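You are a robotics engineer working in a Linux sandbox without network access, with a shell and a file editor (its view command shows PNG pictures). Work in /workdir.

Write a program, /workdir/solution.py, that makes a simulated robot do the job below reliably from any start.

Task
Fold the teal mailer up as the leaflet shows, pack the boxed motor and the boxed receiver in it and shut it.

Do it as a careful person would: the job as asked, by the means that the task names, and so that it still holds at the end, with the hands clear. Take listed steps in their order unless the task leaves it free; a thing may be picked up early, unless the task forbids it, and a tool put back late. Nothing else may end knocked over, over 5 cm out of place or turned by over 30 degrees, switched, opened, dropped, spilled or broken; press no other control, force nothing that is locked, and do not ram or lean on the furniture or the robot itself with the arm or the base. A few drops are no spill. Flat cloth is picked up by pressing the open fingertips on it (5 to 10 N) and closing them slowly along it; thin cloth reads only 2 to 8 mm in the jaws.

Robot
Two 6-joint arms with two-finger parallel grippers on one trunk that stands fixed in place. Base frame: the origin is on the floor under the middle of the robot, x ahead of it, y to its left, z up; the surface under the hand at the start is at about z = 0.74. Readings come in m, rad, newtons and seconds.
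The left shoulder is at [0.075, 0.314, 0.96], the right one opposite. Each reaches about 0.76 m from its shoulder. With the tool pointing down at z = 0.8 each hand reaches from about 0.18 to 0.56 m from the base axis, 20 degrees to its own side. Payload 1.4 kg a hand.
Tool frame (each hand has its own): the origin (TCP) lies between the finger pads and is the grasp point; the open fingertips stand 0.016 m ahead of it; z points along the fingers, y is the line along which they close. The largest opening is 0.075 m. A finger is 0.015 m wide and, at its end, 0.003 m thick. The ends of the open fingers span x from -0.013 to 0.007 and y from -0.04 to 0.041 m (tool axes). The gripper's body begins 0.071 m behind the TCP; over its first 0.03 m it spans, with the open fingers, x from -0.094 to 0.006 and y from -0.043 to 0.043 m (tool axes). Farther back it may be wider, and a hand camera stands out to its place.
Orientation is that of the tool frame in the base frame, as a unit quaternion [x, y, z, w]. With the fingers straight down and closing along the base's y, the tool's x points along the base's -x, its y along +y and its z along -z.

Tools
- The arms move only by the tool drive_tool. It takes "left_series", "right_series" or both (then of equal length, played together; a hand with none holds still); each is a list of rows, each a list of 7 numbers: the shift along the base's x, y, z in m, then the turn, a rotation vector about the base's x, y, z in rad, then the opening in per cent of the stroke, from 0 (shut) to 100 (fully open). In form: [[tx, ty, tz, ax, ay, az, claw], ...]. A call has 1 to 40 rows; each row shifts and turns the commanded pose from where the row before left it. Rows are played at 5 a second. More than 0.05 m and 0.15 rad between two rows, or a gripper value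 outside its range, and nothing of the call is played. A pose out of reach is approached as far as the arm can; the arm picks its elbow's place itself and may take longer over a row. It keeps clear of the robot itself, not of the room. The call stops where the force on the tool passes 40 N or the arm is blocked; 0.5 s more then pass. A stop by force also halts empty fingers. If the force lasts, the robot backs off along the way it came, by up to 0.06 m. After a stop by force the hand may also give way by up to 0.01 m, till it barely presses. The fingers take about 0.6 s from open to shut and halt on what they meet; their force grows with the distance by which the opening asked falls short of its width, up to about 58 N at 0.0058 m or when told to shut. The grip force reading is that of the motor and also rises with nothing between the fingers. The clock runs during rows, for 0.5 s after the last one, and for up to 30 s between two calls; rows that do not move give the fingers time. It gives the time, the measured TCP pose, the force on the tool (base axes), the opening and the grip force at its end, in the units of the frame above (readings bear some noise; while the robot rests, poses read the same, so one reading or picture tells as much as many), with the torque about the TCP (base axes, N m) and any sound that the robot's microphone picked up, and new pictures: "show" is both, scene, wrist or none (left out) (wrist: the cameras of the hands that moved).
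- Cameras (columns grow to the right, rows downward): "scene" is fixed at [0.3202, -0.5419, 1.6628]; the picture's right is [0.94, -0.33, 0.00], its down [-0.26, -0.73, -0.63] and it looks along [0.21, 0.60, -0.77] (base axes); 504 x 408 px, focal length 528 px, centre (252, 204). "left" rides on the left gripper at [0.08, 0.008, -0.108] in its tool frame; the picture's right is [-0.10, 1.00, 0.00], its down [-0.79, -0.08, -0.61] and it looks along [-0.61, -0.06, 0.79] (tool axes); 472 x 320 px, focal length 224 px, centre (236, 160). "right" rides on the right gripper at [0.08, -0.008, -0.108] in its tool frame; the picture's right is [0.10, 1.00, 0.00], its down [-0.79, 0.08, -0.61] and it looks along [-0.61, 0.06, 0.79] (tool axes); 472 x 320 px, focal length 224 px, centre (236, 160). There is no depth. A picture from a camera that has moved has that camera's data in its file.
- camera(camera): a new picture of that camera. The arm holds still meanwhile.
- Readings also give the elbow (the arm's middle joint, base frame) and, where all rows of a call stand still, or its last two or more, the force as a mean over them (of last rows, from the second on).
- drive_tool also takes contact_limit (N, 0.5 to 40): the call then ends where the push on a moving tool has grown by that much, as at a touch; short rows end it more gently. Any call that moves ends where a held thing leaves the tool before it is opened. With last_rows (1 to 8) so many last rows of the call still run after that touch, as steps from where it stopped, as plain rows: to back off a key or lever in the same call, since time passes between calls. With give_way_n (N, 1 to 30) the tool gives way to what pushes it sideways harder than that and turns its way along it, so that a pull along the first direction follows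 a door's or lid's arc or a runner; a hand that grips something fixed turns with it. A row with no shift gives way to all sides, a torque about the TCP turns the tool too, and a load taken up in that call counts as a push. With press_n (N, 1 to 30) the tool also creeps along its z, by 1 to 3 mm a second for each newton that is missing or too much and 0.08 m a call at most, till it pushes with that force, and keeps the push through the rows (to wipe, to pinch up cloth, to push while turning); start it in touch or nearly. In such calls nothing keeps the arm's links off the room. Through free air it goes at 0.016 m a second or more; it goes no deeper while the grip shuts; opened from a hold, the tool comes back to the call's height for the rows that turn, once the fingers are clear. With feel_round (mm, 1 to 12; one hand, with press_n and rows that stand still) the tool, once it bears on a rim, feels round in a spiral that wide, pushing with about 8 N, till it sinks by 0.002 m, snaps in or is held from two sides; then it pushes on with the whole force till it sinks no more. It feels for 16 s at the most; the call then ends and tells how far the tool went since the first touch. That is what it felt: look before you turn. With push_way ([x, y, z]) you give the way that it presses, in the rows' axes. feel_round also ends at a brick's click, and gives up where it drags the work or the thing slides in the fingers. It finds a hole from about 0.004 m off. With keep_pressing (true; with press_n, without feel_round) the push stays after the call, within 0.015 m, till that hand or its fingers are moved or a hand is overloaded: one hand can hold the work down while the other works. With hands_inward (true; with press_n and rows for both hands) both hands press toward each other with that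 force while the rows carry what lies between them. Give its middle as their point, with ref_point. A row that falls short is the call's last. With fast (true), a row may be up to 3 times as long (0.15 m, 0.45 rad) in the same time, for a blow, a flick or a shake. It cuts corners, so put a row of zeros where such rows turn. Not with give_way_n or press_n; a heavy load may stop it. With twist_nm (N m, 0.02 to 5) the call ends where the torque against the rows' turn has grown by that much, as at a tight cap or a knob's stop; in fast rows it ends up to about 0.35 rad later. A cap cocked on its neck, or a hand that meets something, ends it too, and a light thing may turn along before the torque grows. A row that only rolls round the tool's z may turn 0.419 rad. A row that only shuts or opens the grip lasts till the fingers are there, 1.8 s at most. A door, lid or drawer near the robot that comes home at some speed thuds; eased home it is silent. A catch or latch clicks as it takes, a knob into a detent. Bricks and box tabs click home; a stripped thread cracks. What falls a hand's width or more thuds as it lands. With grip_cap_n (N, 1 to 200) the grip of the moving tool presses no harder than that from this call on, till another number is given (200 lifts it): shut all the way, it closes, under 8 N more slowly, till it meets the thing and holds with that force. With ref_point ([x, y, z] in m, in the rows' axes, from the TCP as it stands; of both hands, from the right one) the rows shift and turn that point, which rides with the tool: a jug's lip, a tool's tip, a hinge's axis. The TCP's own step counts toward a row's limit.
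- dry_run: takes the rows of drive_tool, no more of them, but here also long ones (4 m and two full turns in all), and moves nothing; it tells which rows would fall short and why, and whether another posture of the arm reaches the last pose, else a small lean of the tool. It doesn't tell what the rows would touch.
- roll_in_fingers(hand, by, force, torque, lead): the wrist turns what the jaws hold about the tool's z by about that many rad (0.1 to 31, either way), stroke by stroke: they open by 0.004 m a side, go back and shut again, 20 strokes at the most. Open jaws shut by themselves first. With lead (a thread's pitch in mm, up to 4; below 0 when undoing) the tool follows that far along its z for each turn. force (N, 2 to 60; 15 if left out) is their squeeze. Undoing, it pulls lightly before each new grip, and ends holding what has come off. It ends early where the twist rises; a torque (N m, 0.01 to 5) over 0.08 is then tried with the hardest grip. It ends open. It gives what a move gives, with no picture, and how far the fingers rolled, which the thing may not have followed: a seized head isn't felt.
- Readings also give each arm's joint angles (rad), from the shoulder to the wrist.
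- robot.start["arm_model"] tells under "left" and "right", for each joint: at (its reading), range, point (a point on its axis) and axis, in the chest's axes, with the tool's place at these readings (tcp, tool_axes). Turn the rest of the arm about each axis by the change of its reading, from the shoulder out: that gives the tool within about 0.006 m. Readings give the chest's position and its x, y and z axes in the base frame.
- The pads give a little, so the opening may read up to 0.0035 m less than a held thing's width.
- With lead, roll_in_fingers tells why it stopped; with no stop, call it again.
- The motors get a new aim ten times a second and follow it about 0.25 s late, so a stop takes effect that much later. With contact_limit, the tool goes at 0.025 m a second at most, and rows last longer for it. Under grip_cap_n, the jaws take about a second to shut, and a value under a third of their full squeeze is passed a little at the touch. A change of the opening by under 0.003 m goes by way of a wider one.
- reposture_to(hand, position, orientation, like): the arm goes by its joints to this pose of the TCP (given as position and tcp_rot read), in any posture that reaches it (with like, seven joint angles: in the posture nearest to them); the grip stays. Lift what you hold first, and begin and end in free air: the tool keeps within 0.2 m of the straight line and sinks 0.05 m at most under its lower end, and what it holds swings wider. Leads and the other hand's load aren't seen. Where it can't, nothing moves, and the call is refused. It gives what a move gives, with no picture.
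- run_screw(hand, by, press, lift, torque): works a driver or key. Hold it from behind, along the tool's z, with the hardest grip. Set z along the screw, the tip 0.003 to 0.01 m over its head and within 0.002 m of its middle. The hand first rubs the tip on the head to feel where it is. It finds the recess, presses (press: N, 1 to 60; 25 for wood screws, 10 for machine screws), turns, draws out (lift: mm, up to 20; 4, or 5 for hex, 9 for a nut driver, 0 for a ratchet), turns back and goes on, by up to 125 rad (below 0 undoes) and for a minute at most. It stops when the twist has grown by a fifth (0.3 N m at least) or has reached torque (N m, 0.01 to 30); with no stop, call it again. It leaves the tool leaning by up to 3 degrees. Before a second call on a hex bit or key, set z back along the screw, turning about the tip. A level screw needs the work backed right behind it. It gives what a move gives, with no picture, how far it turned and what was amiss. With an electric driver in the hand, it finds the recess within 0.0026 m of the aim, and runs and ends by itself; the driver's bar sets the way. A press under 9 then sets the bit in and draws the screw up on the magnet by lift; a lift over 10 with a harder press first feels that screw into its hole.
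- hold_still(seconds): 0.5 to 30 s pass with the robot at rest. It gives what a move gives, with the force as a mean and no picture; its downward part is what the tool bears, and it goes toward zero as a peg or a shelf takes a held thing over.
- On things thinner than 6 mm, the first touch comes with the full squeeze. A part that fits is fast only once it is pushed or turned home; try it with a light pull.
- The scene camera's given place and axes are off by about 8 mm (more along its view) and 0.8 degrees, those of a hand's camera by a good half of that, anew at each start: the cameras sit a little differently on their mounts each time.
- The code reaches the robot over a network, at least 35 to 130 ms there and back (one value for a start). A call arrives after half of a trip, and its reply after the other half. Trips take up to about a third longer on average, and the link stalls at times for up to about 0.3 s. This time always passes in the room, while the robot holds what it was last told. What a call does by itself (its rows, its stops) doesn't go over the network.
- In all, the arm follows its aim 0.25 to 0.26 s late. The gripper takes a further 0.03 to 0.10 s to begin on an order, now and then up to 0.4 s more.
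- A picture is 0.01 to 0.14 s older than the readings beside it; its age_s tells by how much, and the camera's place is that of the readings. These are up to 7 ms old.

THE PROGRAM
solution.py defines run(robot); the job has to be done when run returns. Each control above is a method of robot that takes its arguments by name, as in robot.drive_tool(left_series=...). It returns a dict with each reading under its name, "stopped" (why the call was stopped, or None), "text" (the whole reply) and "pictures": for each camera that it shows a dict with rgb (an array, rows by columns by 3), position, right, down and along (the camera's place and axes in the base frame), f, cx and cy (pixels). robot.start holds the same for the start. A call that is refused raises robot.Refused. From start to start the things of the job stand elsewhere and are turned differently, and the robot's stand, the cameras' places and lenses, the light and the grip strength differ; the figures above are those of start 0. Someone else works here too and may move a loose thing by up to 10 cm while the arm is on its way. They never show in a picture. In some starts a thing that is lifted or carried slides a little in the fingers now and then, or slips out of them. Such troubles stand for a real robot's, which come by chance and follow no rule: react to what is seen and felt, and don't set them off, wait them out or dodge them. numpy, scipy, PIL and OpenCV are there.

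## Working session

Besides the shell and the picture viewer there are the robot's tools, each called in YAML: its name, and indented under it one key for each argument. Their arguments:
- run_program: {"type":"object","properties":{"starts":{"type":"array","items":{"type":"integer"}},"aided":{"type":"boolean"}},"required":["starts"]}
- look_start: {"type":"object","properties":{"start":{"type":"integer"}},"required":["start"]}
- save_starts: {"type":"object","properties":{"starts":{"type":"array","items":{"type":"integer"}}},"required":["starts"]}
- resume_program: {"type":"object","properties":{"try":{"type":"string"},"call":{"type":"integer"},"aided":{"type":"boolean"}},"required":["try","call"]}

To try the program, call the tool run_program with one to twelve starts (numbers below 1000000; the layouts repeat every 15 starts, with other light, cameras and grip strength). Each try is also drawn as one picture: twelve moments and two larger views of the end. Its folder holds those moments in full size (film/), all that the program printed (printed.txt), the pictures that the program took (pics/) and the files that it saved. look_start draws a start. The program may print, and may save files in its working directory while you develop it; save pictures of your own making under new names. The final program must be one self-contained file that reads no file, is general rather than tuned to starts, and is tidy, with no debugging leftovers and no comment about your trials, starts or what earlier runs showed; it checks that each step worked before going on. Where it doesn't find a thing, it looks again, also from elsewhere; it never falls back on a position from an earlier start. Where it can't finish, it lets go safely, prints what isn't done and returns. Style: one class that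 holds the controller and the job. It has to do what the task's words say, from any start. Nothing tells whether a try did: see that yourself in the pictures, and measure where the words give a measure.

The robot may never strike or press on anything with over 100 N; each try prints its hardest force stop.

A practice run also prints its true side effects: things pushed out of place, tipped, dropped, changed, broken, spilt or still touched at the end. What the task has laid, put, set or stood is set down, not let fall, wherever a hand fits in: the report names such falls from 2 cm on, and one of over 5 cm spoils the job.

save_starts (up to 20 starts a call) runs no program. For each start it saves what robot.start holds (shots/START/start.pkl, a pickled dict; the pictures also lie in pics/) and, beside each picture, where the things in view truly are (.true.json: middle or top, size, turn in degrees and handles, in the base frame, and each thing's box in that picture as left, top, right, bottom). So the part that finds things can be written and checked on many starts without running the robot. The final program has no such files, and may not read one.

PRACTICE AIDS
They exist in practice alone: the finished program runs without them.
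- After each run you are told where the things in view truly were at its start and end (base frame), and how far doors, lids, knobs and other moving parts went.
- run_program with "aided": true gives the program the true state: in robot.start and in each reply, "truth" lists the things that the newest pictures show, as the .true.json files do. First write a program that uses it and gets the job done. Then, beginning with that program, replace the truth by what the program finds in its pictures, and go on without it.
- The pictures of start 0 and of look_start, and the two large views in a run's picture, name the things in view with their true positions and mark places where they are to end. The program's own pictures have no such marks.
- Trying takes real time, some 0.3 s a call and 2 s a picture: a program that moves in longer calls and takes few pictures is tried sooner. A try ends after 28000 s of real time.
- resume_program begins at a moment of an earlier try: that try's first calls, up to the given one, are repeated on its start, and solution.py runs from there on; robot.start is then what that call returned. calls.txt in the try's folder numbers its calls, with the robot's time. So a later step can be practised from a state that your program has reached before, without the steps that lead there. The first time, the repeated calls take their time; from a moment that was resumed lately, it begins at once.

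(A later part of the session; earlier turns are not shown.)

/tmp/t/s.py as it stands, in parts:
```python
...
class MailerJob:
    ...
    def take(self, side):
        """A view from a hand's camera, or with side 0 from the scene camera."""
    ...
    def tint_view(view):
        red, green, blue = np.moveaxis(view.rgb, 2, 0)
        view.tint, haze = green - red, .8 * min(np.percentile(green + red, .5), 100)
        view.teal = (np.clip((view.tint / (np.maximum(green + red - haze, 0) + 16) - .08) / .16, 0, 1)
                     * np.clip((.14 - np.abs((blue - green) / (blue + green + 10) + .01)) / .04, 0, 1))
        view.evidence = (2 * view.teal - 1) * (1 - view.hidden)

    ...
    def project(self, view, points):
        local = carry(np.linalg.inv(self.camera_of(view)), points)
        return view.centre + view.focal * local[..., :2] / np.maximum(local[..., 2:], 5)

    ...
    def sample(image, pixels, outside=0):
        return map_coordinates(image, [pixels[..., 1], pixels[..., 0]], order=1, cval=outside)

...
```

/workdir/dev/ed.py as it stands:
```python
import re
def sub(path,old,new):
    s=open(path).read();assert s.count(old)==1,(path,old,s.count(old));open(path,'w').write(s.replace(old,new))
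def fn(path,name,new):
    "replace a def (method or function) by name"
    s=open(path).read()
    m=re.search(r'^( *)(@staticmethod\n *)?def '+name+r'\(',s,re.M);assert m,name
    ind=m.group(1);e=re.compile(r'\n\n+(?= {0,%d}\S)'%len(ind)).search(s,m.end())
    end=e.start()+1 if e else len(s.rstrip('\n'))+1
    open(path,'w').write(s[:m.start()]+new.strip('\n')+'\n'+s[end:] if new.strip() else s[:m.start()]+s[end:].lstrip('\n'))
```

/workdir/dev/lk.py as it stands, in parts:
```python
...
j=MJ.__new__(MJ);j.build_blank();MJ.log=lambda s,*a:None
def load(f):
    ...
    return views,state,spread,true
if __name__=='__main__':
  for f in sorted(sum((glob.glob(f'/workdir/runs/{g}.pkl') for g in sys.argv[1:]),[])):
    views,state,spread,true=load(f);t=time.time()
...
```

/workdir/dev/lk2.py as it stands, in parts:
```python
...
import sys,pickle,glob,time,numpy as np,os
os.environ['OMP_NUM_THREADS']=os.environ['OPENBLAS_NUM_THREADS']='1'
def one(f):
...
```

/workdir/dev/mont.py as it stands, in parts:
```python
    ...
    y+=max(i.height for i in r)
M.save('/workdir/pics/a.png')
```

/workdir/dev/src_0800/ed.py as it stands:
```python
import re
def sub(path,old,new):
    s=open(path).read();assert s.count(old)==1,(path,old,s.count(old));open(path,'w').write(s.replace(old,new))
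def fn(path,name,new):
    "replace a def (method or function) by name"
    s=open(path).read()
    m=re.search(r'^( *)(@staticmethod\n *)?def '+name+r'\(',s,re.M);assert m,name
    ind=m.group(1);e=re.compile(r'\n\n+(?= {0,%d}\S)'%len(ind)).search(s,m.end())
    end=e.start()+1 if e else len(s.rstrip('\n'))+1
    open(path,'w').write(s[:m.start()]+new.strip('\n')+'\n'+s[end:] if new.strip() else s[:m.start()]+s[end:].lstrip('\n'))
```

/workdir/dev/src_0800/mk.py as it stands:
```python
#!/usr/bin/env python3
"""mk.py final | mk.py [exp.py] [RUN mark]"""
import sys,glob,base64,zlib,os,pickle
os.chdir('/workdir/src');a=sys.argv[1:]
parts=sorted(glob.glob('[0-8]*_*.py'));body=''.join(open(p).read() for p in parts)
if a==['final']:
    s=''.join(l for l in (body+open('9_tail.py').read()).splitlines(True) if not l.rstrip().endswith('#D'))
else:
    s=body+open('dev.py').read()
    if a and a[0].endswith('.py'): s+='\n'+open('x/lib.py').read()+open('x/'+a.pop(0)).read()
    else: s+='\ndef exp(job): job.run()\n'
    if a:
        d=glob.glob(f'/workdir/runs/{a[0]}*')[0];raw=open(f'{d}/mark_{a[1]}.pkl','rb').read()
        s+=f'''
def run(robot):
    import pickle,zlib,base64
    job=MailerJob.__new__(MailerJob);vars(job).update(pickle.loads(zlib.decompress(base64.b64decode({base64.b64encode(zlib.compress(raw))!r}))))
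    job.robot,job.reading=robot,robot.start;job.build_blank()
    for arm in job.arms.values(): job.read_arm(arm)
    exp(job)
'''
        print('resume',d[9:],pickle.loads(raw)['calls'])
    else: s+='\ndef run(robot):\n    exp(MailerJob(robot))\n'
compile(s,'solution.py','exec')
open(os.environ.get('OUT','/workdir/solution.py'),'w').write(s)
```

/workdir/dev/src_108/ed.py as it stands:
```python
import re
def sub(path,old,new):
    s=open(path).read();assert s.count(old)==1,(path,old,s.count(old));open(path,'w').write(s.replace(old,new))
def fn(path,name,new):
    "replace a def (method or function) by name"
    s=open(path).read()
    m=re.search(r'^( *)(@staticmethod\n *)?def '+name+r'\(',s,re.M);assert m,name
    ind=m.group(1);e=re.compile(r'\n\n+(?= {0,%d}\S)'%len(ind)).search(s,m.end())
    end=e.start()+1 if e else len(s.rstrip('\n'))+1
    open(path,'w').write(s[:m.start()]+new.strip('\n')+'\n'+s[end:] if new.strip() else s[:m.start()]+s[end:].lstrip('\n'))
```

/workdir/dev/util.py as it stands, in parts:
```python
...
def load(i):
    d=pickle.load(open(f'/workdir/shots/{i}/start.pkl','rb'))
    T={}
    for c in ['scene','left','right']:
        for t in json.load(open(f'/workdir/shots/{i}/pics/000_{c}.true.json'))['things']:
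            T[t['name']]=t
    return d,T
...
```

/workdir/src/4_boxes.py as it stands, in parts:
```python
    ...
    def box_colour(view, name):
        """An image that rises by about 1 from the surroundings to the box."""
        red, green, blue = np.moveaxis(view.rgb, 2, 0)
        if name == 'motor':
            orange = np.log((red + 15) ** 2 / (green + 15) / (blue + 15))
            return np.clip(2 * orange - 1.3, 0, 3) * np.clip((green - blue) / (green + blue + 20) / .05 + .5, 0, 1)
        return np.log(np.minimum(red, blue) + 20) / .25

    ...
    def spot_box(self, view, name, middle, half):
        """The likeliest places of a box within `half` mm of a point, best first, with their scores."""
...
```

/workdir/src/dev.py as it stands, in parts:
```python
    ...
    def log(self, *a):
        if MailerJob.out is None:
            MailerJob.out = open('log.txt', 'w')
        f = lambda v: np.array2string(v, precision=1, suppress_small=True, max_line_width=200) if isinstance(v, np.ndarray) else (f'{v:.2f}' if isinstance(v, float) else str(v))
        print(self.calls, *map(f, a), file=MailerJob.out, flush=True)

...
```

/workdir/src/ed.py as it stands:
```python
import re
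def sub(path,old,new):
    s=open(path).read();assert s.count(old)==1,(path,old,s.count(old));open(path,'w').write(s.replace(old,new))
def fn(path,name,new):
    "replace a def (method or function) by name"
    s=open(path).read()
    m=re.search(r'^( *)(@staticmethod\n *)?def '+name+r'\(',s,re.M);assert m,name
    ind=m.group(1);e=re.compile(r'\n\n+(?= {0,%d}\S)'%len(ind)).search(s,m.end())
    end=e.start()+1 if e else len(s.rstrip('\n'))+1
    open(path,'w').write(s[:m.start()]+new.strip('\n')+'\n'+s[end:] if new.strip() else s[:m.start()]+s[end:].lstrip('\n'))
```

run_program:
  starts: [46,49,47,61,64,65]
  aided: true

```text
start 46: the program ran to its end; ended at 102 s after 93 calls; force stops 0; side effects: none; picture: runs/109_start46/film.png
truly, at the start (base frame, m): teal mailer middle [0.394, -0.004, 0.741], turned -110.0 degrees; boxed motor middle [0.531, 0.111, 0.75], turned 156.0 degrees; teal mailer inside top [0.398, -0.006, 0.743], turned -110.0 degrees; boxed receiver middle [0.397, -0.266, 0.748], turned -132.0 degrees; stubby aerial middle [0.318, 0.51, 0.761], turned -90.0 degrees; pink drone battery middle [0.32, 0.42, 0.753], turned -93.0 degrees; purple thumb nut middle [0.318, 0.563, 0.748], turned -90.0 degrees; red push-on propeller middle [0.448, 0.533, 0.748], turned -70.0 degrees; yellow push-on propeller middle [0.448, 0.408, 0.748], turned -39.0 degrees; teal mailer right inner wall middle [0.335, -0.169, 0.741], turned to -0.0 degrees (shut 90.0, open 0.0); teal mailer right wall top middle [0.346, -0.14, 0.741], turned to -0.0 degrees (shut 90.0, open 0.0); teal mailer right outer wall middle [0.356, -0.11, 0.741], turned to -0.0 degrees (shut 90.0, open 0.0); teal mailer right front ear middle [0.294, -0.074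, 0.741], turned to -0.0 degrees (shut 90.0, open 0.0); teal mailer right back ear middle [0.428, -0.122, 0.741], turned to 0.0 degrees (shut 90.0, open 0.0); red push-on propeller middle [0.573, 0.545, 0.748], turned 23.0 degrees; yellow push-on propeller middle [0.574, 0.412, 0.748], turned -8.0 degrees
truly, at the end (base frame, m): teal mailer middle [0.396, -0.001, 0.742], turned -110.0 degrees; boxed motor middle [0.501, 0.285, 0.75], turned -106.0 degrees; teal mailer inside top [0.4, -0.003, 0.743], turned -110.0 degrees; boxed receiver middle [0.397, -0.266, 0.748], turned -132.0 degrees; teal mailer right inner wall middle [0.337, -0.166, 0.742], turned to -0.0 degrees (shut 90.0, open 0.0); teal mailer right wall top middle [0.348, -0.137, 0.742], turned to -0.0 degrees (shut 90.0, open 0.0); teal mailer right back ear middle [0.43, -0.119, 0.742], turned to 0.0 degrees (shut 90.0, open 0.0); teal mailer right outer wall middle [0.359, -0.107, 0.742], turned to -0.0 degrees (shut 90.0, open 0.0); teal mailer right lid wing middle [0.501, -0.137, 0.742], turned to 0.0 degrees (shut 90.0, open 0.0); teal mailer right front ear middle [0.296, -0.071, 0.742], turned to 0.0 degrees (shut 90.0, open 0.0); teal mailer left front ear middle [0.363, 0.116, 0.742], turned to -0.0 degrees (shut 90.0, open 0.0); guard post middle [0.39, -0.515, 0.784], turned -90.0 degrees; red thumb nut middle [0.316, -0.503, 0.747], turned -90.0 degrees; teal mailer left inner wall middle [0.455, 0.163, 0.742], turned to -0.0 degrees (shut 90.0, open 0.0); teal mailer left wall top middle [0.445, 0.134, 0.742], turned to -0.0 degrees (shut 90.0, open 0.0); teal mailer back wall middle [0.465, -0.026, 0.742], turned to -0.1 degrees (shut 90.0, open 0.0)
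truly, parts that move: teal mailer right inner wall turns from 90 (shut) to 0 (open) degrees: -0 at the start, -0 to -0 on the way, -0 at the end; teal mailer right wall top turns from 90 (shut) to 0 (open) degrees: -0 at the start, -0 to -0 on the way, -0 at the end; teal mailer right outer wall turns from 90 (shut) to 0 (open) degrees: -0 at the start, -0 to -0 on the way, -0 at the end; teal mailer right front ear turns from 90 (shut) to 0 (open) degrees: -0 at the start, -0 to -0 on the way, 0 at the end; teal mailer right back ear turns from 90 (shut) to 0 (open) degrees: 0 at the start, 0 to 0 on the way, 0 at the end; teal mailer left front ear turns from 90 (shut) to 0 (open) degrees: -0 at the start, -0 to -0 on the way, -0 at the end; teal mailer left inner wall turns from 90 (shut) to 0 (open) degrees: -0 at the start, -0 to -0 on the way, -0 at the end; teal mailer left wall top turns from 90 (shut) to 0 (open) degrees: -0 at the start, -0 to -0 on the way, -0 at the end

start 49: the program ran to its end; ended at 72 s after 63 calls; force stops 0; side effects: none; picture: runs/109_start49/film.png
truly, at the start (base frame, m): teal mailer middle [0.492, -0.094, 0.741], turned -33.0 degrees; boxed motor middle [0.445, 0.208, 0.75], turned -13.0 degrees; teal mailer inside top [0.494, -0.091, 0.743], turned -33.0 degrees; boxed receiver middle [0.5, -0.455, 0.748], turned -90.0 degrees; stubby aerial middle [0.368, 0.46, 0.761], turned -90.0 degrees; pink drone battery middle [0.37, 0.37, 0.753], turned -93.0 degrees; purple thumb nut middle [0.368, 0.513, 0.748], turned -90.0 degrees; teal mailer left front ear middle [0.37, -0.099, 0.741], turned to -0.0 degrees (shut 90.0, open 0.0); teal mailer front wall middle [0.452, -0.155, 0.741], turned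 to 0.0 degrees (shut 90.0, open 0.0); yellow push-on propeller middle [0.498, 0.358, 0.748], turned -39.0 degrees; red push-on propeller middle [0.498, 0.483, 0.748], turned -70.0 degrees; teal mailer left wall top middle [0.372, -0.015, 0.741], turned to -0.0 degrees (shut 90.0, open 0.0); teal mailer left outer wall middle [0.398, -0.032, 0.741], turned to -0.0 degrees (shut 90.0, open 0.0); teal mailer left inner wall middle [0.346, 0.002, 0.741], turned to -0.0 degrees (shut 90.0, open 0.0); teal mailer right front ear middle [0.535, -0.208, 0.741], turned to -0.0 degrees (shut 90.0, open 0.0); top plate middle [0.368, 0.675, 0.746], turned -88.0 degrees
truly, at the end (base frame, m): boxed motor middle [0.609, 0.234, 0.75], turned 72.0 degrees; boxed receiver middle [0.5, -0.455, 0.748], turned -90.0 degrees; guard post middle [0.44, -0.565, 0.784], turned -90.0 degrees; yellow push-on propeller middle [0.624, 0.362, 0.748], turned -8.0 degrees; guard post middle [0.44, -0.61, 0.784], turned -90.0 degrees; teal mailer tuck flap middle [0.609, 0.083, 0.741], turned to -0.0 degrees (shut 90.0, open 0.0); red thumb nut middle [0.366, -0.553, 0.747], turned -90.0 degrees; yellow push-on propeller middle [0.498, 0.358, 0.748], turned -39.0 degrees; guard ring middle [0.584, -0.617, 0.748], turned 0.0 degrees; teal mailer left lid wing middle [0.494, 0.077, 0.741], turned to 0.0 degrees (shut 90.0, open 0.0); red thumb nut middle [0.366, -0.605, 0.747], turned -90.0 degrees; guard post middle [0.44, -0.655, 0.784], turned -90.0 degrees; teal mailer lid middle [0.572, 0.026, 0.741], turned to -0.0 degrees (shut 90.0, open 0.0); pink drone battery middle [0.37, 0.37, 0.753], turned -93.0 degrees; teal mailer right lid wing middle [0.648, -0.025, 0.741], turned to 0.0 degrees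 (shut 90.0, open 0.0); red push-on propeller middle [0.498, 0.483, 0.748], turned -70.0 degrees
truly, parts that move: teal mailer left front ear turns from 90 (shut) to 0 (open) degrees: -0 at the start, -0 to -0 on the way, -0 at the end; teal mailer front wall turns from 90 (shut) to 0 (open) degrees: 0 at the start, 0 to 0 on the way, 0 at the end; teal mailer left wall top turns from 90 (shut) to 0 (open) degrees: -0 at the start, -0 to -0 on the way, -0 at the end; teal mailer left outer wall turns from 90 (shut) to 0 (open) degrees: -0 at the start, -0 to -0 on the way, -0 at the end; teal mailer left inner wall turns from 90 (shut) to 0 (open) degrees: -0 at the start, -0 to -0 on the way, -0 at the end; teal mailer right front ear turns from 90 (shut) to 0 (open) degrees: -0 at the start, -0 to -0 on the way, -0 at the end; teal mailer left lid wing turns from 90 (shut) to 0 (open) degrees: 0 at the start, 0 to 0 on the way, 0 at the end; teal mailer left back ear turns from 90 (shut) to 0 (open) degrees: 0 at the start, 0 to 0 on the way, 0 at the end

start 47: the program ran to its end; ended at 90 s after 74 calls; force stops 0; side effects: none; picture: runs/109_start47/film.png
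truly, at the start (base frame, m): teal mailer middle [0.474, 0.051, 0.741], turned -51.0 degrees; boxed motor middle [0.395, 0.311, 0.75], turned 159.0 degrees; teal mailer inside top [0.477, 0.054, 0.743], turned -51.0 degrees; boxed receiver middle [0.536, -0.211, 0.748], turned 97.0 degrees; red thumb nut middle [0.416, -0.405, 0.747], turned -90.0 degrees; brass spacer block middle [0.416, -0.485, 0.746], turned -87.0 degrees; red thumb nut middle [0.416, -0.353, 0.747], turned -90.0 degrees; guard post middle [0.49, -0.455, 0.784], turned -90.0 degrees; guard post middle [0.49, -0.41, 0.784], turned -90.0 degrees; guard post middle [0.49, -0.365, 0.784], turned -90.0 degrees; pink drone battery middle [0.42, 0.57, 0.753], turned -93.0 degrees; stubby aerial middle [0.418, 0.66, 0.761], turned -90.0 degrees; load cell middle [0.416, -0.646, 0.753], turned -90.0 degrees; purple thumb nut middle [0.418, 0.713, 0.748], turned -90.0 degrees; yellow push-on propeller middle [0.548, 0.558, 0.748], turned -39.0 degrees; teal mailer left inner wall middle [0.364, 0.187, 0.741], turned to -0.0 degrees (shut 90.0, open 0.0)
truly, at the end (base frame, m): teal mailer middle [0.474, 0.051, 0.741], turned -51.0 degrees; boxed motor middle [0.487, 0.295, 0.75], turned 166.0 degrees; teal mailer inside top [0.477, 0.054, 0.743], turned -51.0 degrees; boxed receiver middle [0.592, -0.239, 0.748], turned 15.0 degrees; teal mailer left lid wing middle [0.528, 0.214, 0.741], turned to 0.0 degrees (shut 90.0, open 0.0); teal mailer left back ear middle [0.467, 0.173, 0.741], turned to 0.0 degrees (shut 90.0, open 0.0); teal mailer right inner wall middle [0.584, -0.085, 0.741], turned to -0.0 degrees (shut 90.0, open 0.0); teal mailer left inner wall middle [0.364, 0.187, 0.741],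 turned to -0.0 degrees (shut 90.0, open 0.0); teal mailer left wall top middle [0.384, 0.163, 0.741], turned to -0.0 degrees (shut 90.0, open 0.0); guard ring middle [0.634, -0.417, 0.748], turned 0.0 degrees; guard post middle [0.49, -0.41, 0.784], turned -90.0 degrees; teal mailer left outer wall middle [0.404, 0.138, 0.741], turned to -0.0 degrees (shut 90.0, open 0.0); teal mailer lid middle [0.586, 0.142, 0.741], turned to -0.0 degrees (shut 90.0, open 0.0); teal mailer right wall top middle [0.565, -0.061, 0.741], turned to -0.0 degrees (shut 90.0, open 0.0); teal mailer tuck flap middle [0.639, 0.185, 0.741], turned to -0.0 degrees (shut 90.0, open 0.0); red thumb nut middle [0.416, -0.353, 0.747], turned -90.0 degrees
truly, parts that move: teal mailer left inner wall turns from 90 (shut) to 0 (open) degrees: -0 at the start, -0 to -0 on the way, -0 at the end; teal mailer left wall top turns from 90 (shut) to 0 (open) degrees: -0 at the start, -0 to -0 on the way, -0 at the end; teal mailer left outer wall turns from 90 (shut) to 0 (open) degrees: -0 at the start, -0 to -0 on the way, -0 at the end; teal mailer left front ear turns from 90 (shut) to 0 (open) degrees: -0 at the start, -0 to -0 on the way, -0 at the end; teal mailer left back ear turns from 90 (shut) to 0 (open) degrees: 0 at the start, 0 to 0 on the way, 0 at the end; teal mailer right front ear turns from 90 (shut) to 0 (open) degrees: -0 at the start, -0 to -0 on the way, -0 at the end; teal mailer front wall turns from 90 (shut) to 0 (open) degrees: 0 at the start, 0 to 0 on the way, 0 at the end; teal mailer left lid wing turns from 90 (shut) to 0 (open) degrees: 0 at the start, 0 to 0 on the way, 0 at the end

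start 61: the program ran to its end; ended at 68 s after 63 calls; force stops 0; side effects: none; picture: runs/109_start61/film.png
truly, at the start (base frame, m): teal mailer middle [0.394, -0.004, 0.741], turned -110.0 degrees; boxed motor middle [0.531, 0.111, 0.75], turned 156.0 degrees; teal mailer inside top [0.398, -0.006, 0.743], turned -110.0 degrees; boxed receiver middle [0.397, -0.266, 0.748], turned -132.0 degrees; teal mailer right wall top middle [0.346, -0.14, 0.741], turned to -0.0 degrees (shut 90.0, open 0.0); teal mailer right inner wall middle [0.335, -0.169, 0.741], turned to -0.0 degrees (shut 90.0, open 0.0); teal mailer right outer wall middle [0.356, -0.11, 0.741], turned to -0.0 degrees (shut 90.0, open 0.0); teal mailer right front ear middle [0.294, -0.074, 0.741], turned to -0.0 degrees (shut 90.0, open 0.0); pink drone battery middle [0.32, 0.42, 0.753], turned -93.0 degrees; stubby aerial middle [0.318, 0.51, 0.761], turned -90.0 degrees; teal mailer right back ear middle [0.428, -0.122, 0.741], turned to 0.0 degrees (shut 90.0, open 0.0); teal mailer front wall middle [0.326, 0.02, 0.741], turned to 0.0 degrees (shut 90.0, open 0.0); purple thumb nut middle [0.318, 0.563, 0.748], turned -90.0 degrees; teal mailer back wall middle [0.463, -0.029, 0.741], turned to -0.0 degrees (shut 90.0, open 0.0); teal mailer right lid wing middle [0.498, -0.14, 0.741], turned to 0.0 degrees (shut 90.0, open 0.0); yellow push-on propeller middle [0.448, 0.408, 0.748], turned -39.0 degrees
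truly, at the end (base frame, m): teal mailer middle [0.394, -0.004, 0.741], turned -110.0 degrees; boxed motor middle [0.5, 0.282, 0.75], turned -105.0 degrees; teal mailer inside top [0.398, -0.006, 0.743], turned -110.0 degrees; boxed receiver middle [0.385, -0.348, 0.748], turned -133.0 degrees; teal mailer left inner wall middle [0.453, 0.16, 0.741], turned to -0.0 degrees (shut 90.0, open 0.0); yellow push-on propeller middle [0.448, 0.408, 0.748], turned -39.0 degrees; yellow push-on propeller middle [0.574, 0.412, 0.748], turned -8.0 degrees; teal mailer left wall top middle [0.443, 0.131, 0.741], turned to -0.0 degrees (shut 90.0, open 0.0); teal mailer right inner wall middle [0.335, -0.169, 0.742], turned to -0.0 degrees (shut 90.0, open 0.0); teal mailer left outer wall middle [0.432, 0.101, 0.741], turned to -0.0 degrees (shut 90.0, open 0.0); teal mailer right wall top middle [0.346, -0.14, 0.742], turned to -0.0 degrees (shut 90.0, open 0.0); pink drone battery middle [0.32, 0.42, 0.753], turned -93.0 degrees; teal mailer left front ear middle [0.36, 0.113, 0.741], turned to -0.0 degrees (shut 90.0, open 0.0); teal mailer left back ear middle [0.495, 0.065, 0.742], turned to 0.0 degrees (shut 90.0, open 0.0); teal mailer right back ear middle [0.428, -0.122, 0.741], turned to 0.0 degrees (shut 90.0, open 0.0); teal mailer right lid wing middle [0.498, -0.14, 0.742], turned to -0.0 degrees (shut 90.0, open 0.0)
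truly, parts that move: teal mailer right wall top turns from 90 (shut) to 0 (open) degrees: -0 at the start, -0 to -0 on the way, -0 at the end; teal mailer right inner wall turns from 90 (shut) to 0 (open) degrees: -0 at the start, -0 to -0 on the way, -0 at the end; teal mailer right outer wall turns from 90 (shut) to 0 (open) degrees: -0 at the start, -0 to -0 on the way, 0 at the end; teal mailer right front ear turns from 90 (shut) to 0 (open) degrees: -0 at the start, -0 to -0 on the way, 0 at the end; teal mailer right back ear turns from 90 (shut) to 0 (open) degrees: 0 at the start, 0 to 0 on the way, 0 at the end; teal mailer front wall turns from 90 (shut) to 0 (open) degrees: 0 at the start, 0 to 0 on the way, 0 at the end; teal mailer back wall turns from 90 (shut) to 0 (open) degrees: -0 at the start, -0 to -0 on the way, -0 at the end; teal mailer right lid wing turns from 90 (shut) to 0 (open) degrees: 0 at the start, 0 to 0 on the way, -0 at the end

start 64: the program ran to its end; ended at 58 s after 53 calls; force stops 0; side effects: none; picture: runs/109_start64/film.png
truly, at the start (base frame, m): teal mailer middle [0.492, -0.094, 0.741], turned -33.0 degrees; boxed motor middle [0.445, 0.208, 0.75], turned -13.0 degrees; teal mailer inside top [0.494, -0.091, 0.743], turned -33.0 degrees; boxed receiver middle [0.5, -0.455, 0.748], turned -90.0 degrees; stubby aerial middle [0.368, 0.46, 0.761], turned -90.0 degrees; pink drone battery middle [0.37, 0.37, 0.753], turned -93.0 degrees; purple thumb nut middle [0.368, 0.513, 0.748], turned -90.0 degrees; red thumb nut middle [0.366, -0.553, 0.747], turned -90.0 degrees; yellow push-on propeller middle [0.498, 0.358, 0.748], turned -39.0 degrees; red push-on propeller middle [0.498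, 0.483, 0.748], turned -70.0 degrees; red thumb nut middle [0.366, -0.605, 0.747], turned -90.0 degrees; guard post middle [0.44, -0.565, 0.784], turned -90.0 degrees; guard post middle [0.44, -0.655, 0.784], turned -90.0 degrees; brass spacer block middle [0.366, -0.685, 0.746], turned -87.0 degrees; top plate middle [0.368, 0.675, 0.746], turned -88.0 degrees; yellow push-on propeller middle [0.624, 0.362, 0.748], turned -8.0 degrees
truly, at the end (base frame, m): teal mailer middle [0.492, -0.094, 0.741], turned -33.0 degrees; boxed motor middle [0.607, 0.238, 0.75], turned 73.0 degrees; teal mailer inside top [0.494, -0.091, 0.743], turned -33.0 degrees; boxed receiver middle [0.5, -0.455, 0.748], turned -90.0 degrees; guard post middle [0.44, -0.565, 0.784], turned -90.0 degrees; yellow push-on propeller middle [0.624, 0.362, 0.748], turned -8.0 degrees; guard post middle [0.44, -0.61, 0.784], turned -90.0 degrees; teal mailer tuck flap middle [0.609, 0.083, 0.741], turned to -0.0 degrees (shut 90.0, open 0.0); red thumb nut middle [0.366, -0.553, 0.747], turned -90.0 degrees; yellow push-on propeller middle [0.498, 0.358, 0.748], turned -39.0 degrees; guard ring middle [0.584, -0.617, 0.748], turned 0.0 degrees; guard post middle [0.44, -0.655, 0.784], turned -90.0 degrees; teal mailer left lid wing middle [0.494, 0.077, 0.741], turned to 0.0 degrees (shut 90.0, open 0.0); teal mailer lid middle [0.572, 0.026, 0.741], turned to -0.0 degrees (shut 90.0, open 0.0); red push-on propeller middle [0.623, 0.495, 0.748], turned 23.0 degrees; teal mailer right front ear middle [0.535, -0.208, 0.741], turned to -0.0 degrees (shut 90.0, open 0.0)
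truly, parts that move: teal mailer left front ear turns from 90 (shut) to 0 (open) degrees: -0 at the start, -0 to -0 on the way, -0 at the end; teal mailer front wall turns from 90 (shut) to 0 (open) degrees: 0 at the start, 0 to 0 on the way, 0 at the end; teal mailer left outer wall turns from 90 (shut) to 0 (open) degrees: -0 at the start, -0 to -0 on the way, -0 at the end; teal mailer left wall top turns from 90 (shut) to 0 (open) degrees: -0 at the start, -0 to -0 on the way, -0 at the end; teal mailer left inner wall turns from 90 (shut) to 0 (open) degrees: -0 at the start, -0 to -0 on the way, -0 at the end; teal mailer left lid wing turns from 90 (shut) to 0 (open) degrees: 0 at the start, 0 to 0 on the way, 0 at the end; teal mailer right front ear turns from 90 (shut) to 0 (open) degrees: -0 at the start, -0 to -0 on the way, -0 at the end; teal mailer left back ear turns from 90 (shut) to 0 (open) degrees: 0 at the start, 0 to 0 on the way, 0 at the end

start 65: the program ran to its end; ended at 58 s after 50 calls; force stops 0; side effects: none; picture: runs/109_start65/film.png
truly, at the start (base frame, m): teal mailer middle [0.387, 0.044, 0.741], turned -79.0 degrees; boxed motor middle [0.518, 0.308, 0.75], turned -123.0 degrees; teal mailer inside top [0.391, 0.045, 0.743], turned -79.0 degrees; boxed receiver middle [0.304, -0.157, 0.748], turned 91.0 degrees; pink drone battery middle [0.32, 0.57, 0.753], turned -93.0 degrees; stubby aerial middle [0.318, 0.66, 0.761], turned -90.0 degrees; teal mailer right front ear middle [0.336, -0.067, 0.741], turned to -0.0 degrees (shut 90.0, open 0.0); teal mailer right wall top middle [0.414, -0.097, 0.741], turned to -0.0 degrees (shut 90.0, open 0.0); teal mailer right outer wall middle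 [0.408, -0.066, 0.741], turned to -0.0 degrees (shut 90.0, open 0.0); teal mailer right inner wall middle [0.42, -0.128, 0.741], turned to -0.0 degrees (shut 90.0, open 0.0); purple thumb nut middle [0.318, 0.713, 0.748], turned -90.0 degrees; yellow push-on propeller middle [0.448, 0.558, 0.748], turned -39.0 degrees; teal mailer front wall middle [0.316, 0.03, 0.741], turned to 0.0 degrees (shut 90.0, open 0.0); teal mailer right back ear middle [0.476, -0.04, 0.741], turned to 0.0 degrees (shut 90.0, open 0.0); red push-on propeller middle [0.448, 0.683, 0.748], turned -70.0 degrees; teal mailer back wall middle [0.459, 0.058, 0.741], turned to -0.0 degrees (shut 90.0, open 0.0)
truly, at the end (base frame, m): teal mailer middle [0.387, 0.044, 0.741], turned -79.0 degrees; boxed motor middle [0.518, 0.308, 0.75], turned -123.0 degrees; teal mailer inside top [0.391, 0.045, 0.743], turned -79.0 degrees; boxed receiver middle [0.594, -0.246, 0.748], turned 16.0 degrees; teal mailer left lid wing middle [0.511, 0.162, 0.741], turned to 0.0 degrees (shut 90.0, open 0.0); teal mailer left back ear middle [0.438, 0.155, 0.741], turned to 0.0 degrees (shut 90.0, open 0.0); guard ring middle [0.534, -0.417, 0.748], turned 0.0 degrees; teal mailer left inner wall middle [0.354, 0.216, 0.741], turned to -0.0 degrees (shut 90.0, open 0.0); teal mailer left wall top middle [0.36, 0.185, 0.741], turned to -0.0 degrees (shut 90.0, open 0.0); teal mailer right inner wall middle [0.42, -0.128, 0.741], turned to -0.0 degrees (shut 90.0, open 0.0); teal mailer left outer wall middle [0.366, 0.154, 0.741], turned to -0.0 degrees (shut 90.0, open 0.0); guard post middle [0.39, -0.365, 0.784], turned -90.0 degrees; teal mailer right wall top middle [0.414, -0.097, 0.741], turned to -0.0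 degrees (shut 90.0, open 0.0); teal mailer right lid wing middle [0.546, -0.02, 0.741], turned to 0.0 degrees (shut 90.0, open 0.0); teal mailer lid middle [0.529, 0.071, 0.741], turned to -0.0 degrees (shut 90.0, open 0.0); teal mailer tuck flap middle [0.595, 0.084, 0.741], turned to -0.0 degrees (shut 90.0, open 0.0)
truly, parts that move: teal mailer right front ear turns from 90 (shut) to 0 (open) degrees: -0 at the start, -0 to -0 on the way, -0 at the end; teal mailer right wall top turns from 90 (shut) to 0 (open) degrees: -0 at the start, -0 to -0 on the way, -0 at the end; teal mailer right outer wall turns from 90 (shut) to 0 (open) degrees: -0 at the start, -0 to -0 on the way, -0 at the end; teal mailer right inner wall turns from 90 (shut) to 0 (open) degrees: -0 at the start, -0 to -0 on the way, -0 at the end; teal mailer front wall turns from 90 (shut) to 0 (open) degrees: 0 at the start, 0 to 0 on the way, 0 at the end; teal mailer right back ear turns from 90 (shut) to 0 (open) degrees: 0 at the start, 0 to 0 on the way, 0 at the end; teal mailer back wall turns from 90 (shut) to 0 (open) degrees: -0 at the start, -0 to -0 on the way, -0 at the end; teal mailer left inner wall turns from 90 (shut) to 0 (open) degrees: -0 at the start, -0 to -0 on the way, -0 at the end
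```

```bash
cd /workdir; for s in 46 49 47 61 64 65; do echo == $s; dev/L 109 $s 20 200 110 | grep "BOX\|FAIL" | sed 's/ z \[.*//' ; done; cat > dev/bx.py <<'E'
"box views: from bx import *"
import sys,os,glob,pickle,numpy as np,cv2
from lk import *
def loadb(f):
    vs,name,middle,half,t,score=pickle.load(open(f,'rb'));views=[SimpleNamespace(**v) for v in vs]
    for v in views: v.rgb=v.rgb.astype(np.float32);MJ.tint_view(v)
    return views,name,middle,half,t,score
if __name__=='__main__':
    ims=[]
    for f in sorted(sum((glob.glob(f'/workdir/runs/{g}.pkl') for g in sys.argv[1:]),[])):
        views,name,middle,half,t,score=loadb(f)
        if score>float(os.environ.get('S',.8)): continue
        for v in views:
            p=j.project(v,np.array(t['centre'])*1e3)
            if not (0<p[0]<v.rgb.shape[1] and 0<p[1]<v.rgb.shape[0]): continue
            c=j.box_colour(v,name);c=np.clip((c-(c.min() if name!='motor' else 0))*(80 if name=='motor' else 35),0,255)
            im=np.hstack([cv2.getRectSubPix(np.uint8(a),(110,110),tuple(p)) for a in (v.rgb[...,::-1].copy(),np.dstack([c,c,np.maximum(c,v.hidden*120)]))])
            im=cv2.resize(im,None,fx=1.5,fy=1.5);cv2.putText(im,f'{f[23:25]} {f.split("box_")[1][:3]} {v.side} {score:.2f}',(3,12),0,.45,(255,0,255));ims.append(im)
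    ims+=[0*ims[0]]*(-len(ims)%4)
    cv2.imwrite('/workdir/pics/a.png',np.vstack([np.hstack(ims[i:i+4]) for i in range(0,min(len(ims),28),4)]))
E
cd dev; python3 bx.py '109*/box*'
```

```text
== 46
28 BOX motor [0, 1, -1] 0.87 [519.3 111.] 68 err [-11.7 0.] 2
28 BOX receiver [0, 1, -1] 0.76 [387.5 -262.7] 48 err [-9.5 3.3] -0
30 BOX motor [-1] 1.00 [521.1 111.1] 66 err [-9.9 0.1] 0
32 BOX motor [-1] 1.05 [521.3 111.] 67 err [-9.7 0.] 1
43 BOX motor none
47 BOX motor [0, 1, -1] 0.98 [486.9 283.7] 165 err [-14.1 -1.3] 1
49 BOX motor none
53 BOX motor [0, 1, -1] 0.98 [486.9 283.7] 166 err [-14.1 -1.3] 2
55 BOX motor [-1] 0.17 [479.9 253.2] 165 err [-21.1 -31.8] 1
59 BOX motor [0, 1, -1] 0.98 [486.9 283.7] 166 err [-14.1 -1.3] 2
61 BOX motor none
65 BOX motor [0, 1, -1] 0.98 [486.9 283.6] 165 err [-14.1 -1.4] 1
65 FAIL the motor is not where it was seen
67 BOX motor none
71 BOX motor [0, 1, -1] 0.98 [486.9 283.6] 166 err [-14.1 -1.4] 2
73 BOX motor none
77 BOX motor [0, 1, -1] 0.98 [486.9 283.7] 166 err [-14.1 -1.3] 2
79 BOX motor [-1] 0.16 [481.4 253.2] 165 err [-19.6 -31.8] 1
83 BOX motor [0, 1, -1] 0.98 [486.9 283.7] 166 err [-14.1 -1.3] 2
85 BOX motor none
89 BOX motor [0, 1, -1] 0.98 [486.9 283.7] 166 err [-14.1 -1.3] 2
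89 FAIL the motor is not where it was seen
91 BOX receiver [1] 0.97 [388. -265.2] 47 err [-9. 0.8] -1
93 BOX receiver [1] 1.11 [388.1 -263.1] 47 err [-8.9 2.9] -1
== 49
28 BOX motor [0, 1, -1] 0.92 [436.1 207.2] 169 err [-8.9 -0.8] 2
28 BOX receiver [0, 1, -1] 0.97 [496.4 -445.2] 90 err [-3.6 9.8] 0
30 BOX motor [-1] 1.10 [436.5 210.6] 77 err [-8.5 2.6] 0
32 BOX motor [-1] 0.27 [382.5 176.7] 122 err [13.5 12.7] -44
34 BOX motor none
38 BOX motor [0, 1, -1] 0.83 [359.8 167.9] 78 err [-9.2 3.9] 2
40 BOX motor [-1] 1.07 [359. 164.9] 78 err [-10. 0.9] 2
42 BOX motor [-1] 0.84 [358.7 165.4] 80 err [-10.3 1.4] 4
53 BOX motor [-1] 1.24 [600.5 239.4] 74 err [-8.5 5.4] 2
55 BOX receiver [1] 1.15 [498.5 -452.7] 92 err [-1.5 2.3] 2
57 BOX motor [-1] 1.25 [598.6 239.6] 73 err [-10.4 5.6] 1
59 BOX motor [-1] 1.30 [598.9 236.] 72 err [-10.1 2.] 0
61 BOX receiver [1] 1.15 [498.7 -451.2] 94 err [-1.3 3.8] 4
63 BOX receiver [1] 1.05 [499.2 -451.4] 92 err [-0.8 3.6] 2
== 47
28 BOX motor [0, 1, -1] 0.69 [407. 310.] 158 err [12. -1.] -0
32 BOX motor [0, 1, -1] 0.65 [408.2 309.3] 158 err [13.2 -1.7] -1
36 BOX motor [0, 1, -1] 1.00 [407.6 307.6] 69 err [12.6 -3.4] 0
36 BOX receiver [0, 1, -1] 0.85 [539.8 -209.2] 102 err [3.8 1.8] 5
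38 BOX motor [-1] 1.25 [405.5 308.5] 159 err [10.5 -2.5] 0
40 BOX motor [-1] 1.30 [406.2 306.9] 68 err [11.2 -4.1] -1
51 BOX motor [-1] 1.25 [499.6 291.1] 165 err [12.6 -3.9] -1
53 BOX receiver [1] 1.06 [543.1 -214.5] 97 err [7.1 -3.5] 0
55 BOX receiver [1] 1.06 [544.1 -212.] 96 err [8.1 -1.] -0
66 BOX receiver [1] 1.09 [600.8 -243.5] 16 err [8.8 -4.5] 0
68 BOX motor [-1] 1.25 [499.8 291.8] 74 err [12.8 -3.2] -2
70 BOX motor [-1] 1.30 [499.7 288.4] 75 err [12.7 -6.6] -1
72 BOX receiver [1] 1.08 [599.2 -243.3] 15 err [7.2 -4.3] 0
74 BOX receiver [1] 1.08 [598.8 -238.5] 15 err [6.8 0.5] -0
== 61
28 BOX motor [0, 1, -1] 1.00 [521.7 114.] 66 err [-9.3 3.] 0
28 BOX receiver [0, 1, -1] 1.00 [391.5 -262.8] 49 err [-5.5 3.2] 1
30 BOX motor [-1] 1.16 [522.1 111.5] 66 err [-8.9 0.5] -0
32 BOX motor [-1] 1.19 [523.7 111.2] 66 err [-7.3 0.2] 0
43 BOX motor [-1] 1.23 [486.1 287.4] 77 err [-13.9 5.4] 2
45 BOX receiver [1] 1.12 [391. -263.7] 49 err [-6. 2.3] 1
47 BOX receiver [1] 0.47 [383.5 -320.2] 48 err [-4.5 7.8] 0
49 BOX receiver [1] 0.39 [277. -134.3] -6 err [-108. 213.7] -53
53 BOX receiver [0, 1, -1] 0.93 [376.4 -331.] 49 err [-8.6 17.] 2
55 BOX receiver [1] 0.99 [379.9 -345.8] 48 err [-5.1 2.2] 1
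57 BOX motor [-1] 1.23 [486.2 288.3] 76 err [-13.8 6.3] 1
59 BOX motor [-1] 1.30 [486.1 285.1] 75 err [-13.9 3.1] 0
61 BOX receiver [1] 1.20 [380. -345.] 47 err [-5. 3.] 0
63 BOX receiver [1] 1.24 [379.7 -344.8] 48 err [-5.3 3.2] 1
== 64
28 BOX motor [0, 1, -1] 1.00 [435.3 205.1] 78 err [-9.7 -2.9] 1
28 BOX receiver [0, 1, -1] 0.97 [494.9 -447.6] 92 err [-5.1 7.4] 2
30 BOX motor [-1] 1.06 [437.2 207.6] 77 err [-7.8 -0.4] 0
32 BOX motor [-1] 0.71 [434.6 206.9] 79 err [-10.4 -1.1] 2
43 BOX motor [-1] 1.25 [598.5 241.5] 71 err [-8.5 3.5] -2
45 BOX receiver [1] 1.19 [496.1 -452.9] 93 err [-3.9 2.1] 3
47 BOX motor [-1] 1.25 [597.7 241.1] 71 err [-9.3 3.1] -2
49 BOX motor [-1] 1.30 [596.9 238.7] 73 err [-10.1 0.7] 0
51 BOX receiver [1] 1.16 [497.9 -453.3] 90 err [-2.1 1.7] 0
53 BOX receiver [1] 1.16 [497.3 -451.6] 92 err [-2.7 3.4] 2
== 65
25 BOX motor [0, 1, -1] 0.88 [533.4 299.5] 56 err [15.4 -8.5] -1
25 BOX receiver [0, 1, -1] 0.97 [311. -156.5] 92 err [7. 0.5] 1
27 BOX motor [-1] 1.18 [535.3 300.7] 56 err [17.3 -7.3] -1
29 BOX receiver [1] 1.22 [313. -159.5] 90 err [9. -2.5] -1
31 BOX receiver [1] 1.16 [311.9 -159.7] 90 err [7.9 -2.7] -1
42 BOX receiver [1] 1.17 [600.2 -252.8] 18 err [6.2 -6.8] 2
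44 BOX motor [-1] 1.19 [534.6 300.3] 56 err [16.6 -7.7] -1
46 BOX motor [-1] 1.29 [535.6 297.2] 56 err [17.6 -10.8] -1
48 BOX receiver [1] 1.18 [600. -253.1] 18 err [6. -7.1] 2
50 BOX receiver [1] 1.24 [600.2 -250.6] 15 err [6.2 -4.6] -1
```

View /workdir/pics/a.png

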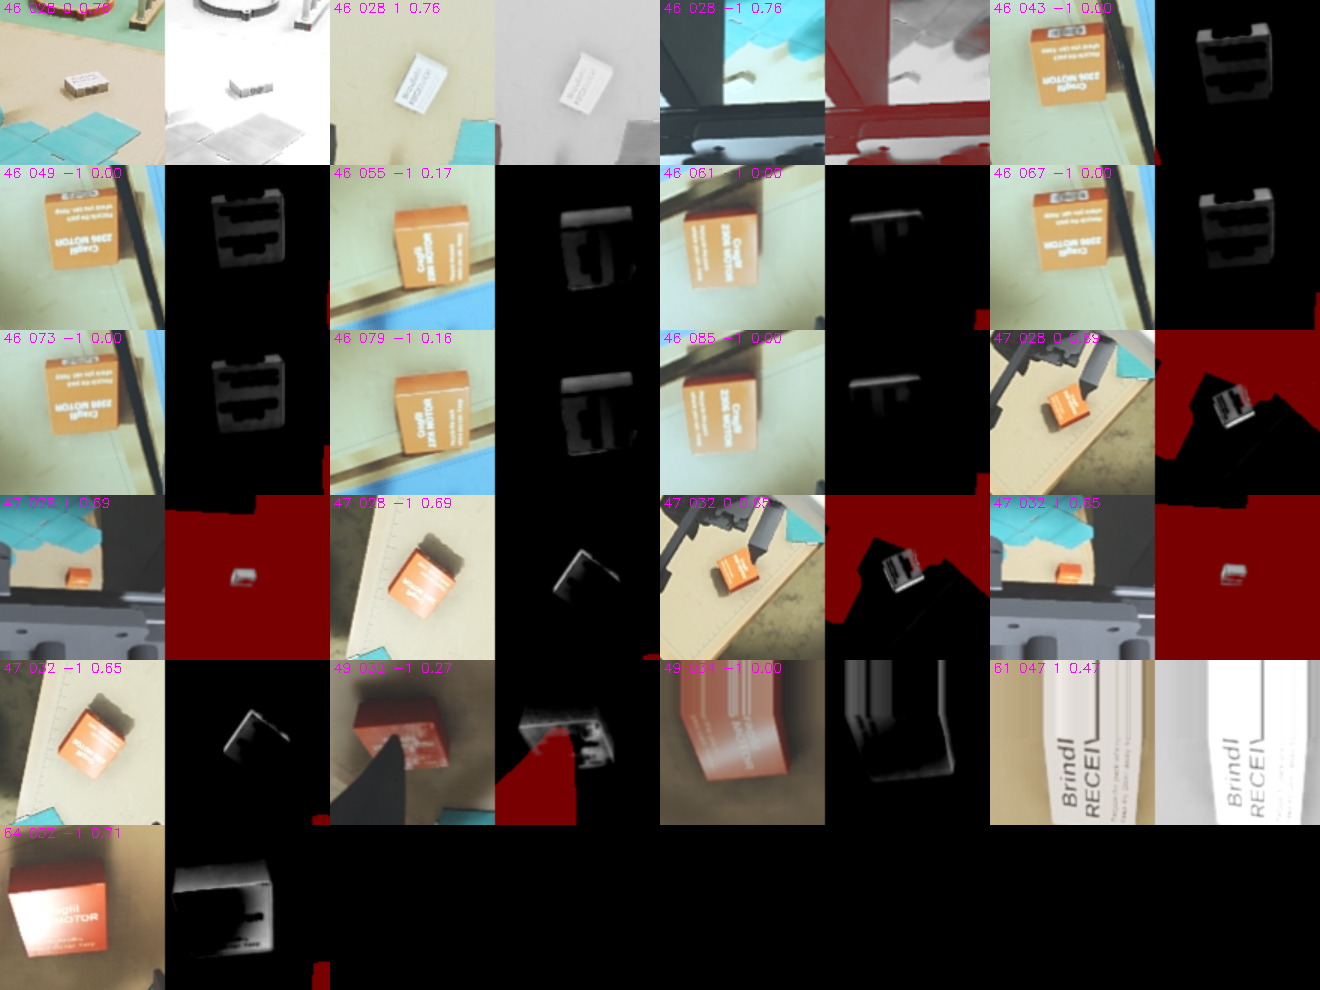

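save_starts:
  starts: [200,201,202,203,204,205,206,207,208,209,210,211,212,213,214,215,216,217,218,219]

```text
shots/200: start.pkl, pics/000_scene.true.json, pics/000_right.true.json, pics/000_left.true.json
shots/201: start.pkl, pics/000_scene.true.json, pics/000_right.true.json, pics/000_left.true.json
shots/202: start.pkl, pics/000_scene.true.json, pics/000_right.true.json, pics/000_left.true.json
shots/203: start.pkl, pics/000_scene.true.json, pics/000_right.true.json, pics/000_left.true.json
shots/204: start.pkl, pics/000_scene.true.json, pics/000_right.true.json, pics/000_left.true.json
shots/205: start.pkl, pics/000_scene.true.json, pics/000_right.true.json, pics/000_left.true.json
shots/206: start.pkl, pics/000_scene.true.json, pics/000_right.true.json, pics/000_left.true.json
shots/207: start.pkl, pics/000_scene.true.json, pics/000_right.true.json, pics/000_left.true.json
shots/208: start.pkl, pics/000_scene.true.json, pics/000_right.true.json, pics/000_left.true.json
shots/209: start.pkl, pics/000_scene.true.json, pics/000_right.true.json, pics/000_left.true.json
shots/210: start.pkl, pics/000_scene.true.json, pics/000_right.true.json, pics/000_left.true.json
shots/211: start.pkl, pics/000_scene.true.json, pics/000_right.true.json, pics/000_left.true.json
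shots/212: start.pkl, pics/000_scene.true.json, pics/000_right.true.json, pics/000_left.true.json
shots/213: start.pkl, pics/000_scene.true.json, pics/000_right.true.json, pics/000_left.true.json
shots/214: start.pkl, pics/000_scene.true.json, pics/000_right.true.json, pics/000_left.true.json
shots/215: start.pkl, pics/000_scene.true.json, pics/000_right.true.json, pics/000_left.true.json
shots/216: start.pkl, pics/000_scene.true.json, pics/000_right.true.json, pics/000_left.true.json
shots/217: start.pkl, pics/000_scene.true.json, pics/000_right.true.json, pics/000_left.true.json
shots/218: start.pkl, pics/000_scene.true.json, pics/000_right.true.json, pics/000_left.true.json
shots/219: start.pkl, pics/000_scene.true.json, pics/000_right.true.json, pics/000_left.true.json
```

save_starts:
  starts: [220,221,222,223,224,225,226,227,228,229,230,231,232,233,234,235,236,237,238,239]

```text
shots/220: start.pkl, pics/000_scene.true.json, pics/000_right.true.json, pics/000_left.true.json
shots/221: start.pkl, pics/000_scene.true.json, pics/000_right.true.json, pics/000_left.true.json
shots/222: start.pkl, pics/000_scene.true.json, pics/000_right.true.json, pics/000_left.true.json
shots/223: start.pkl, pics/000_scene.true.json, pics/000_right.true.json, pics/000_left.true.json
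shots/224: start.pkl, pics/000_scene.true.json, pics/000_right.true.json, pics/000_left.true.json
shots/225: start.pkl, pics/000_scene.true.json, pics/000_right.true.json, pics/000_left.true.json
shots/226: start.pkl, pics/000_scene.true.json, pics/000_right.true.json, pics/000_left.true.json
shots/227: start.pkl, pics/000_scene.true.json, pics/000_right.true.json, pics/000_left.true.json
shots/228: start.pkl, pics/000_scene.true.json, pics/000_right.true.json, pics/000_left.true.json
shots/229: start.pkl, pics/000_scene.true.json, pics/000_right.true.json, pics/000_left.true.json
shots/230: start.pkl, pics/000_scene.true.json, pics/000_right.true.json, pics/000_left.true.json
shots/231: start.pkl, pics/000_scene.true.json, pics/000_right.true.json, pics/000_left.true.json
shots/232: start.pkl, pics/000_scene.true.json, pics/000_right.true.json, pics/000_left.true.json
shots/233: start.pkl, pics/000_scene.true.json, pics/000_right.true.json, pics/000_left.true.json
shots/234: start.pkl, pics/000_scene.true.json, pics/000_right.true.json, pics/000_left.true.json
shots/235: start.pkl, pics/000_scene.true.json, pics/000_right.true.json, pics/000_left.true.json
shots/236: start.pkl, pics/000_scene.true.json, pics/000_right.true.json, pics/000_left.true.json
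shots/237: start.pkl, pics/000_scene.true.json, pics/000_right.true.json, pics/000_left.true.json
shots/238: start.pkl, pics/000_scene.true.json, pics/000_right.true.json, pics/000_left.true.json
shots/239: start.pkl, pics/000_scene.true.json, pics/000_right.true.json, pics/000_left.true.json
```

```bash
cd /workdir/dev; head -c 500 ../shots/200/pics/000_scene.true.json; echo; cat > bx2.py <<'E'
#!/usr/bin/env python3
"bx2.py name: true/false scores on saved starts and saved box views"
import os;os.environ['OMP_NUM_THREADS']=os.environ['OPENBLAS_NUM_THREADS']='1'
from bx import *
import json
from multiprocessing import Pool
cv2.setNumThreads(1)
name=sys.argv[1]
def rate(job,views,t,middle,half,tag):
    out=[]
    for v in views:
        c=np.array(t['centre'])*1e3;p=job.project(v,c+np.array([(x,y,0) for x in(-28,28) for y in (-28,28)]))
        vis=(job.sample(v.hidden,p,1)==0).all()
        fd=job.spot_box(v,name,middle,half)
        good=[(s,q) for s,q in fd if np.linalg.norm(q[:2]-c[:2])<45];bad=[(s,q) for s,q in fd if np.linalg.norm(q[:2]-c[:2])>=45]
        s,q=(good+[(0,np.zeros(3))])[0];b,r=(bad+[(0,np.zeros(3))])[0]
        crop=lambda w:cv2.getRectSubPix(np.uint8(v.rgb[...,::-1].copy()),(90,90),tuple(np.clip(job.project(v,np.r_[w[:2],755]),0,(471,319))))
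        out.append((tag,v.side,vis,s,b,G['wrap'](np.degrees(q[2])-t['yaw'],90 if name=='motor' else 180),r[:2].round(),crop(c),crop(r)))
    return out
def one(f):
    if 'shots' in f:
        st=pickle.load(open(f+'/start.pkl','rb'))
        class Rb:
            start=st
            def camera(s,camera): return st
        job=MJ(Rb());T={}
        for g in glob.glob(f+'/pics/*.true.json'):
            d=json.load(open(g));T.update({t['name']:t for t in (d['things'] if isinstance(d,dict) else d)})
        t=T.get('boxed '+name)
        return rate(job,[job.take(s) for s in (0,1,-1)],t,np.array([470,0]),520,f[-3:]) if t else []
    views,n,middle,half,t,score=loadb(f)
    return rate(j,views,t,middle,half,f[23:].replace('/box_','-')[:7]) if n==name else []
R=sum(Pool(2).map(one,sorted(glob.glob('/workdir/shots/2??'))+sorted(glob.glob('/workdir/runs/*/box_*.pkl')),2),[])
V=[r for r in R if r[2]];s=np.array([r[3] for r in V]);b=np.array([r[4] for r in R])
print(len(V),'true pct',np.percentile(s,[2,5,10,25,50]).round(2),'false pct',np.percentile(b,[50,90,97,100]).round(2),'yaw err',np.percentile([abs(r[5]) for r in V if r[3]>.6],[50,90,100]).round(1))
ims=[]
for r,k in [(r,7) for r in sorted(V,key=lambda r:r[3])[:12]]+[(r,8) for r in sorted(R,key=lambda r:-r[4])[:12]]:
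    im=cv2.resize(r[k],None,fx=1.3,fy=1.3);cv2.putText(im,f'{r[0]} {r[1]} {r[k-4]:.2f}',(1,10),0,.38,(255,0,255));ims.append(im)
cv2.imwrite('/workdir/pics/a.png',np.vstack([np.hstack(ims[:12]),np.hstack(ims[12:])]))
E
chmod +x bx2.py; time ./bx2.py motor; cd ../src; python3 - <<'E'
from ed import *
sub('4_boxes.py','''            orange = np.log((red + 15) ** 2 / (green + 15) / (blue + 15))
            return np.clip(2 * orange - 1.3, 0, 3) * np.clip((green - blue) / (green + blue + 20) / .05 + .5, 0, 1)
''','''            redness, yellowness = np.log((red + 15) / (green + 15)), np.log((green + 15) / (blue + 15))
            mat = (redness + yellowness > 0) & (redness > -.15) & (view.hidden == 0)
            orange = np.clip((redness - np.median(np.r_[redness[mat], .08]) - .05) / .2, 0, 1.6)
            return cv2.morphologyEx(np.float32(orange * np.clip(yellowness / .1 + 1.2, 0, 1)), cv2.MORPH_CLOSE, np.ones((3, 3)))
''')
E
cd ../dev;  ./bx2.py motor
```

```text
{"time_s": 0.0, "things": [{"name": "teal mailer", "centre": [0.387, 0.044, 0.741], "size": [0.166, 0.089, 0.003], "yaw": -79.0, "tilt": 0, "foot_top_z": [0.74, 0.743], "box": [257, 210, 311, 240]}, {"name": "boxed motor", "centre": [0.518, 0.308, 0.75], "size": [0.046, 0.046, 0.02], "yaw": -123.0, "tilt": 0, "foot_top_z": [0.74, 0.76], "box": [199, 163, 219, 182]}, {"name": "teal mailer inside", "top": [0.391, 0.045, 0.743], "size": [0.122, 0.062], "yaw": -79.0}, {"name": "boxed receiver", "cen
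82 true pct [0.   0.   0.   0.45 0.88] false pct [0.29 0.47 0.51 0.6 ] yaw err [ 1.6  4.  11. ]
82 true pct [0.62 0.69 0.76 0.84 0.97] false pct [0.35 0.46 0.48 0.7 ] yaw err [1.  3.5 5.4]
real	0m4.734s
user	0m7.909s
sys	0m0.613s
```

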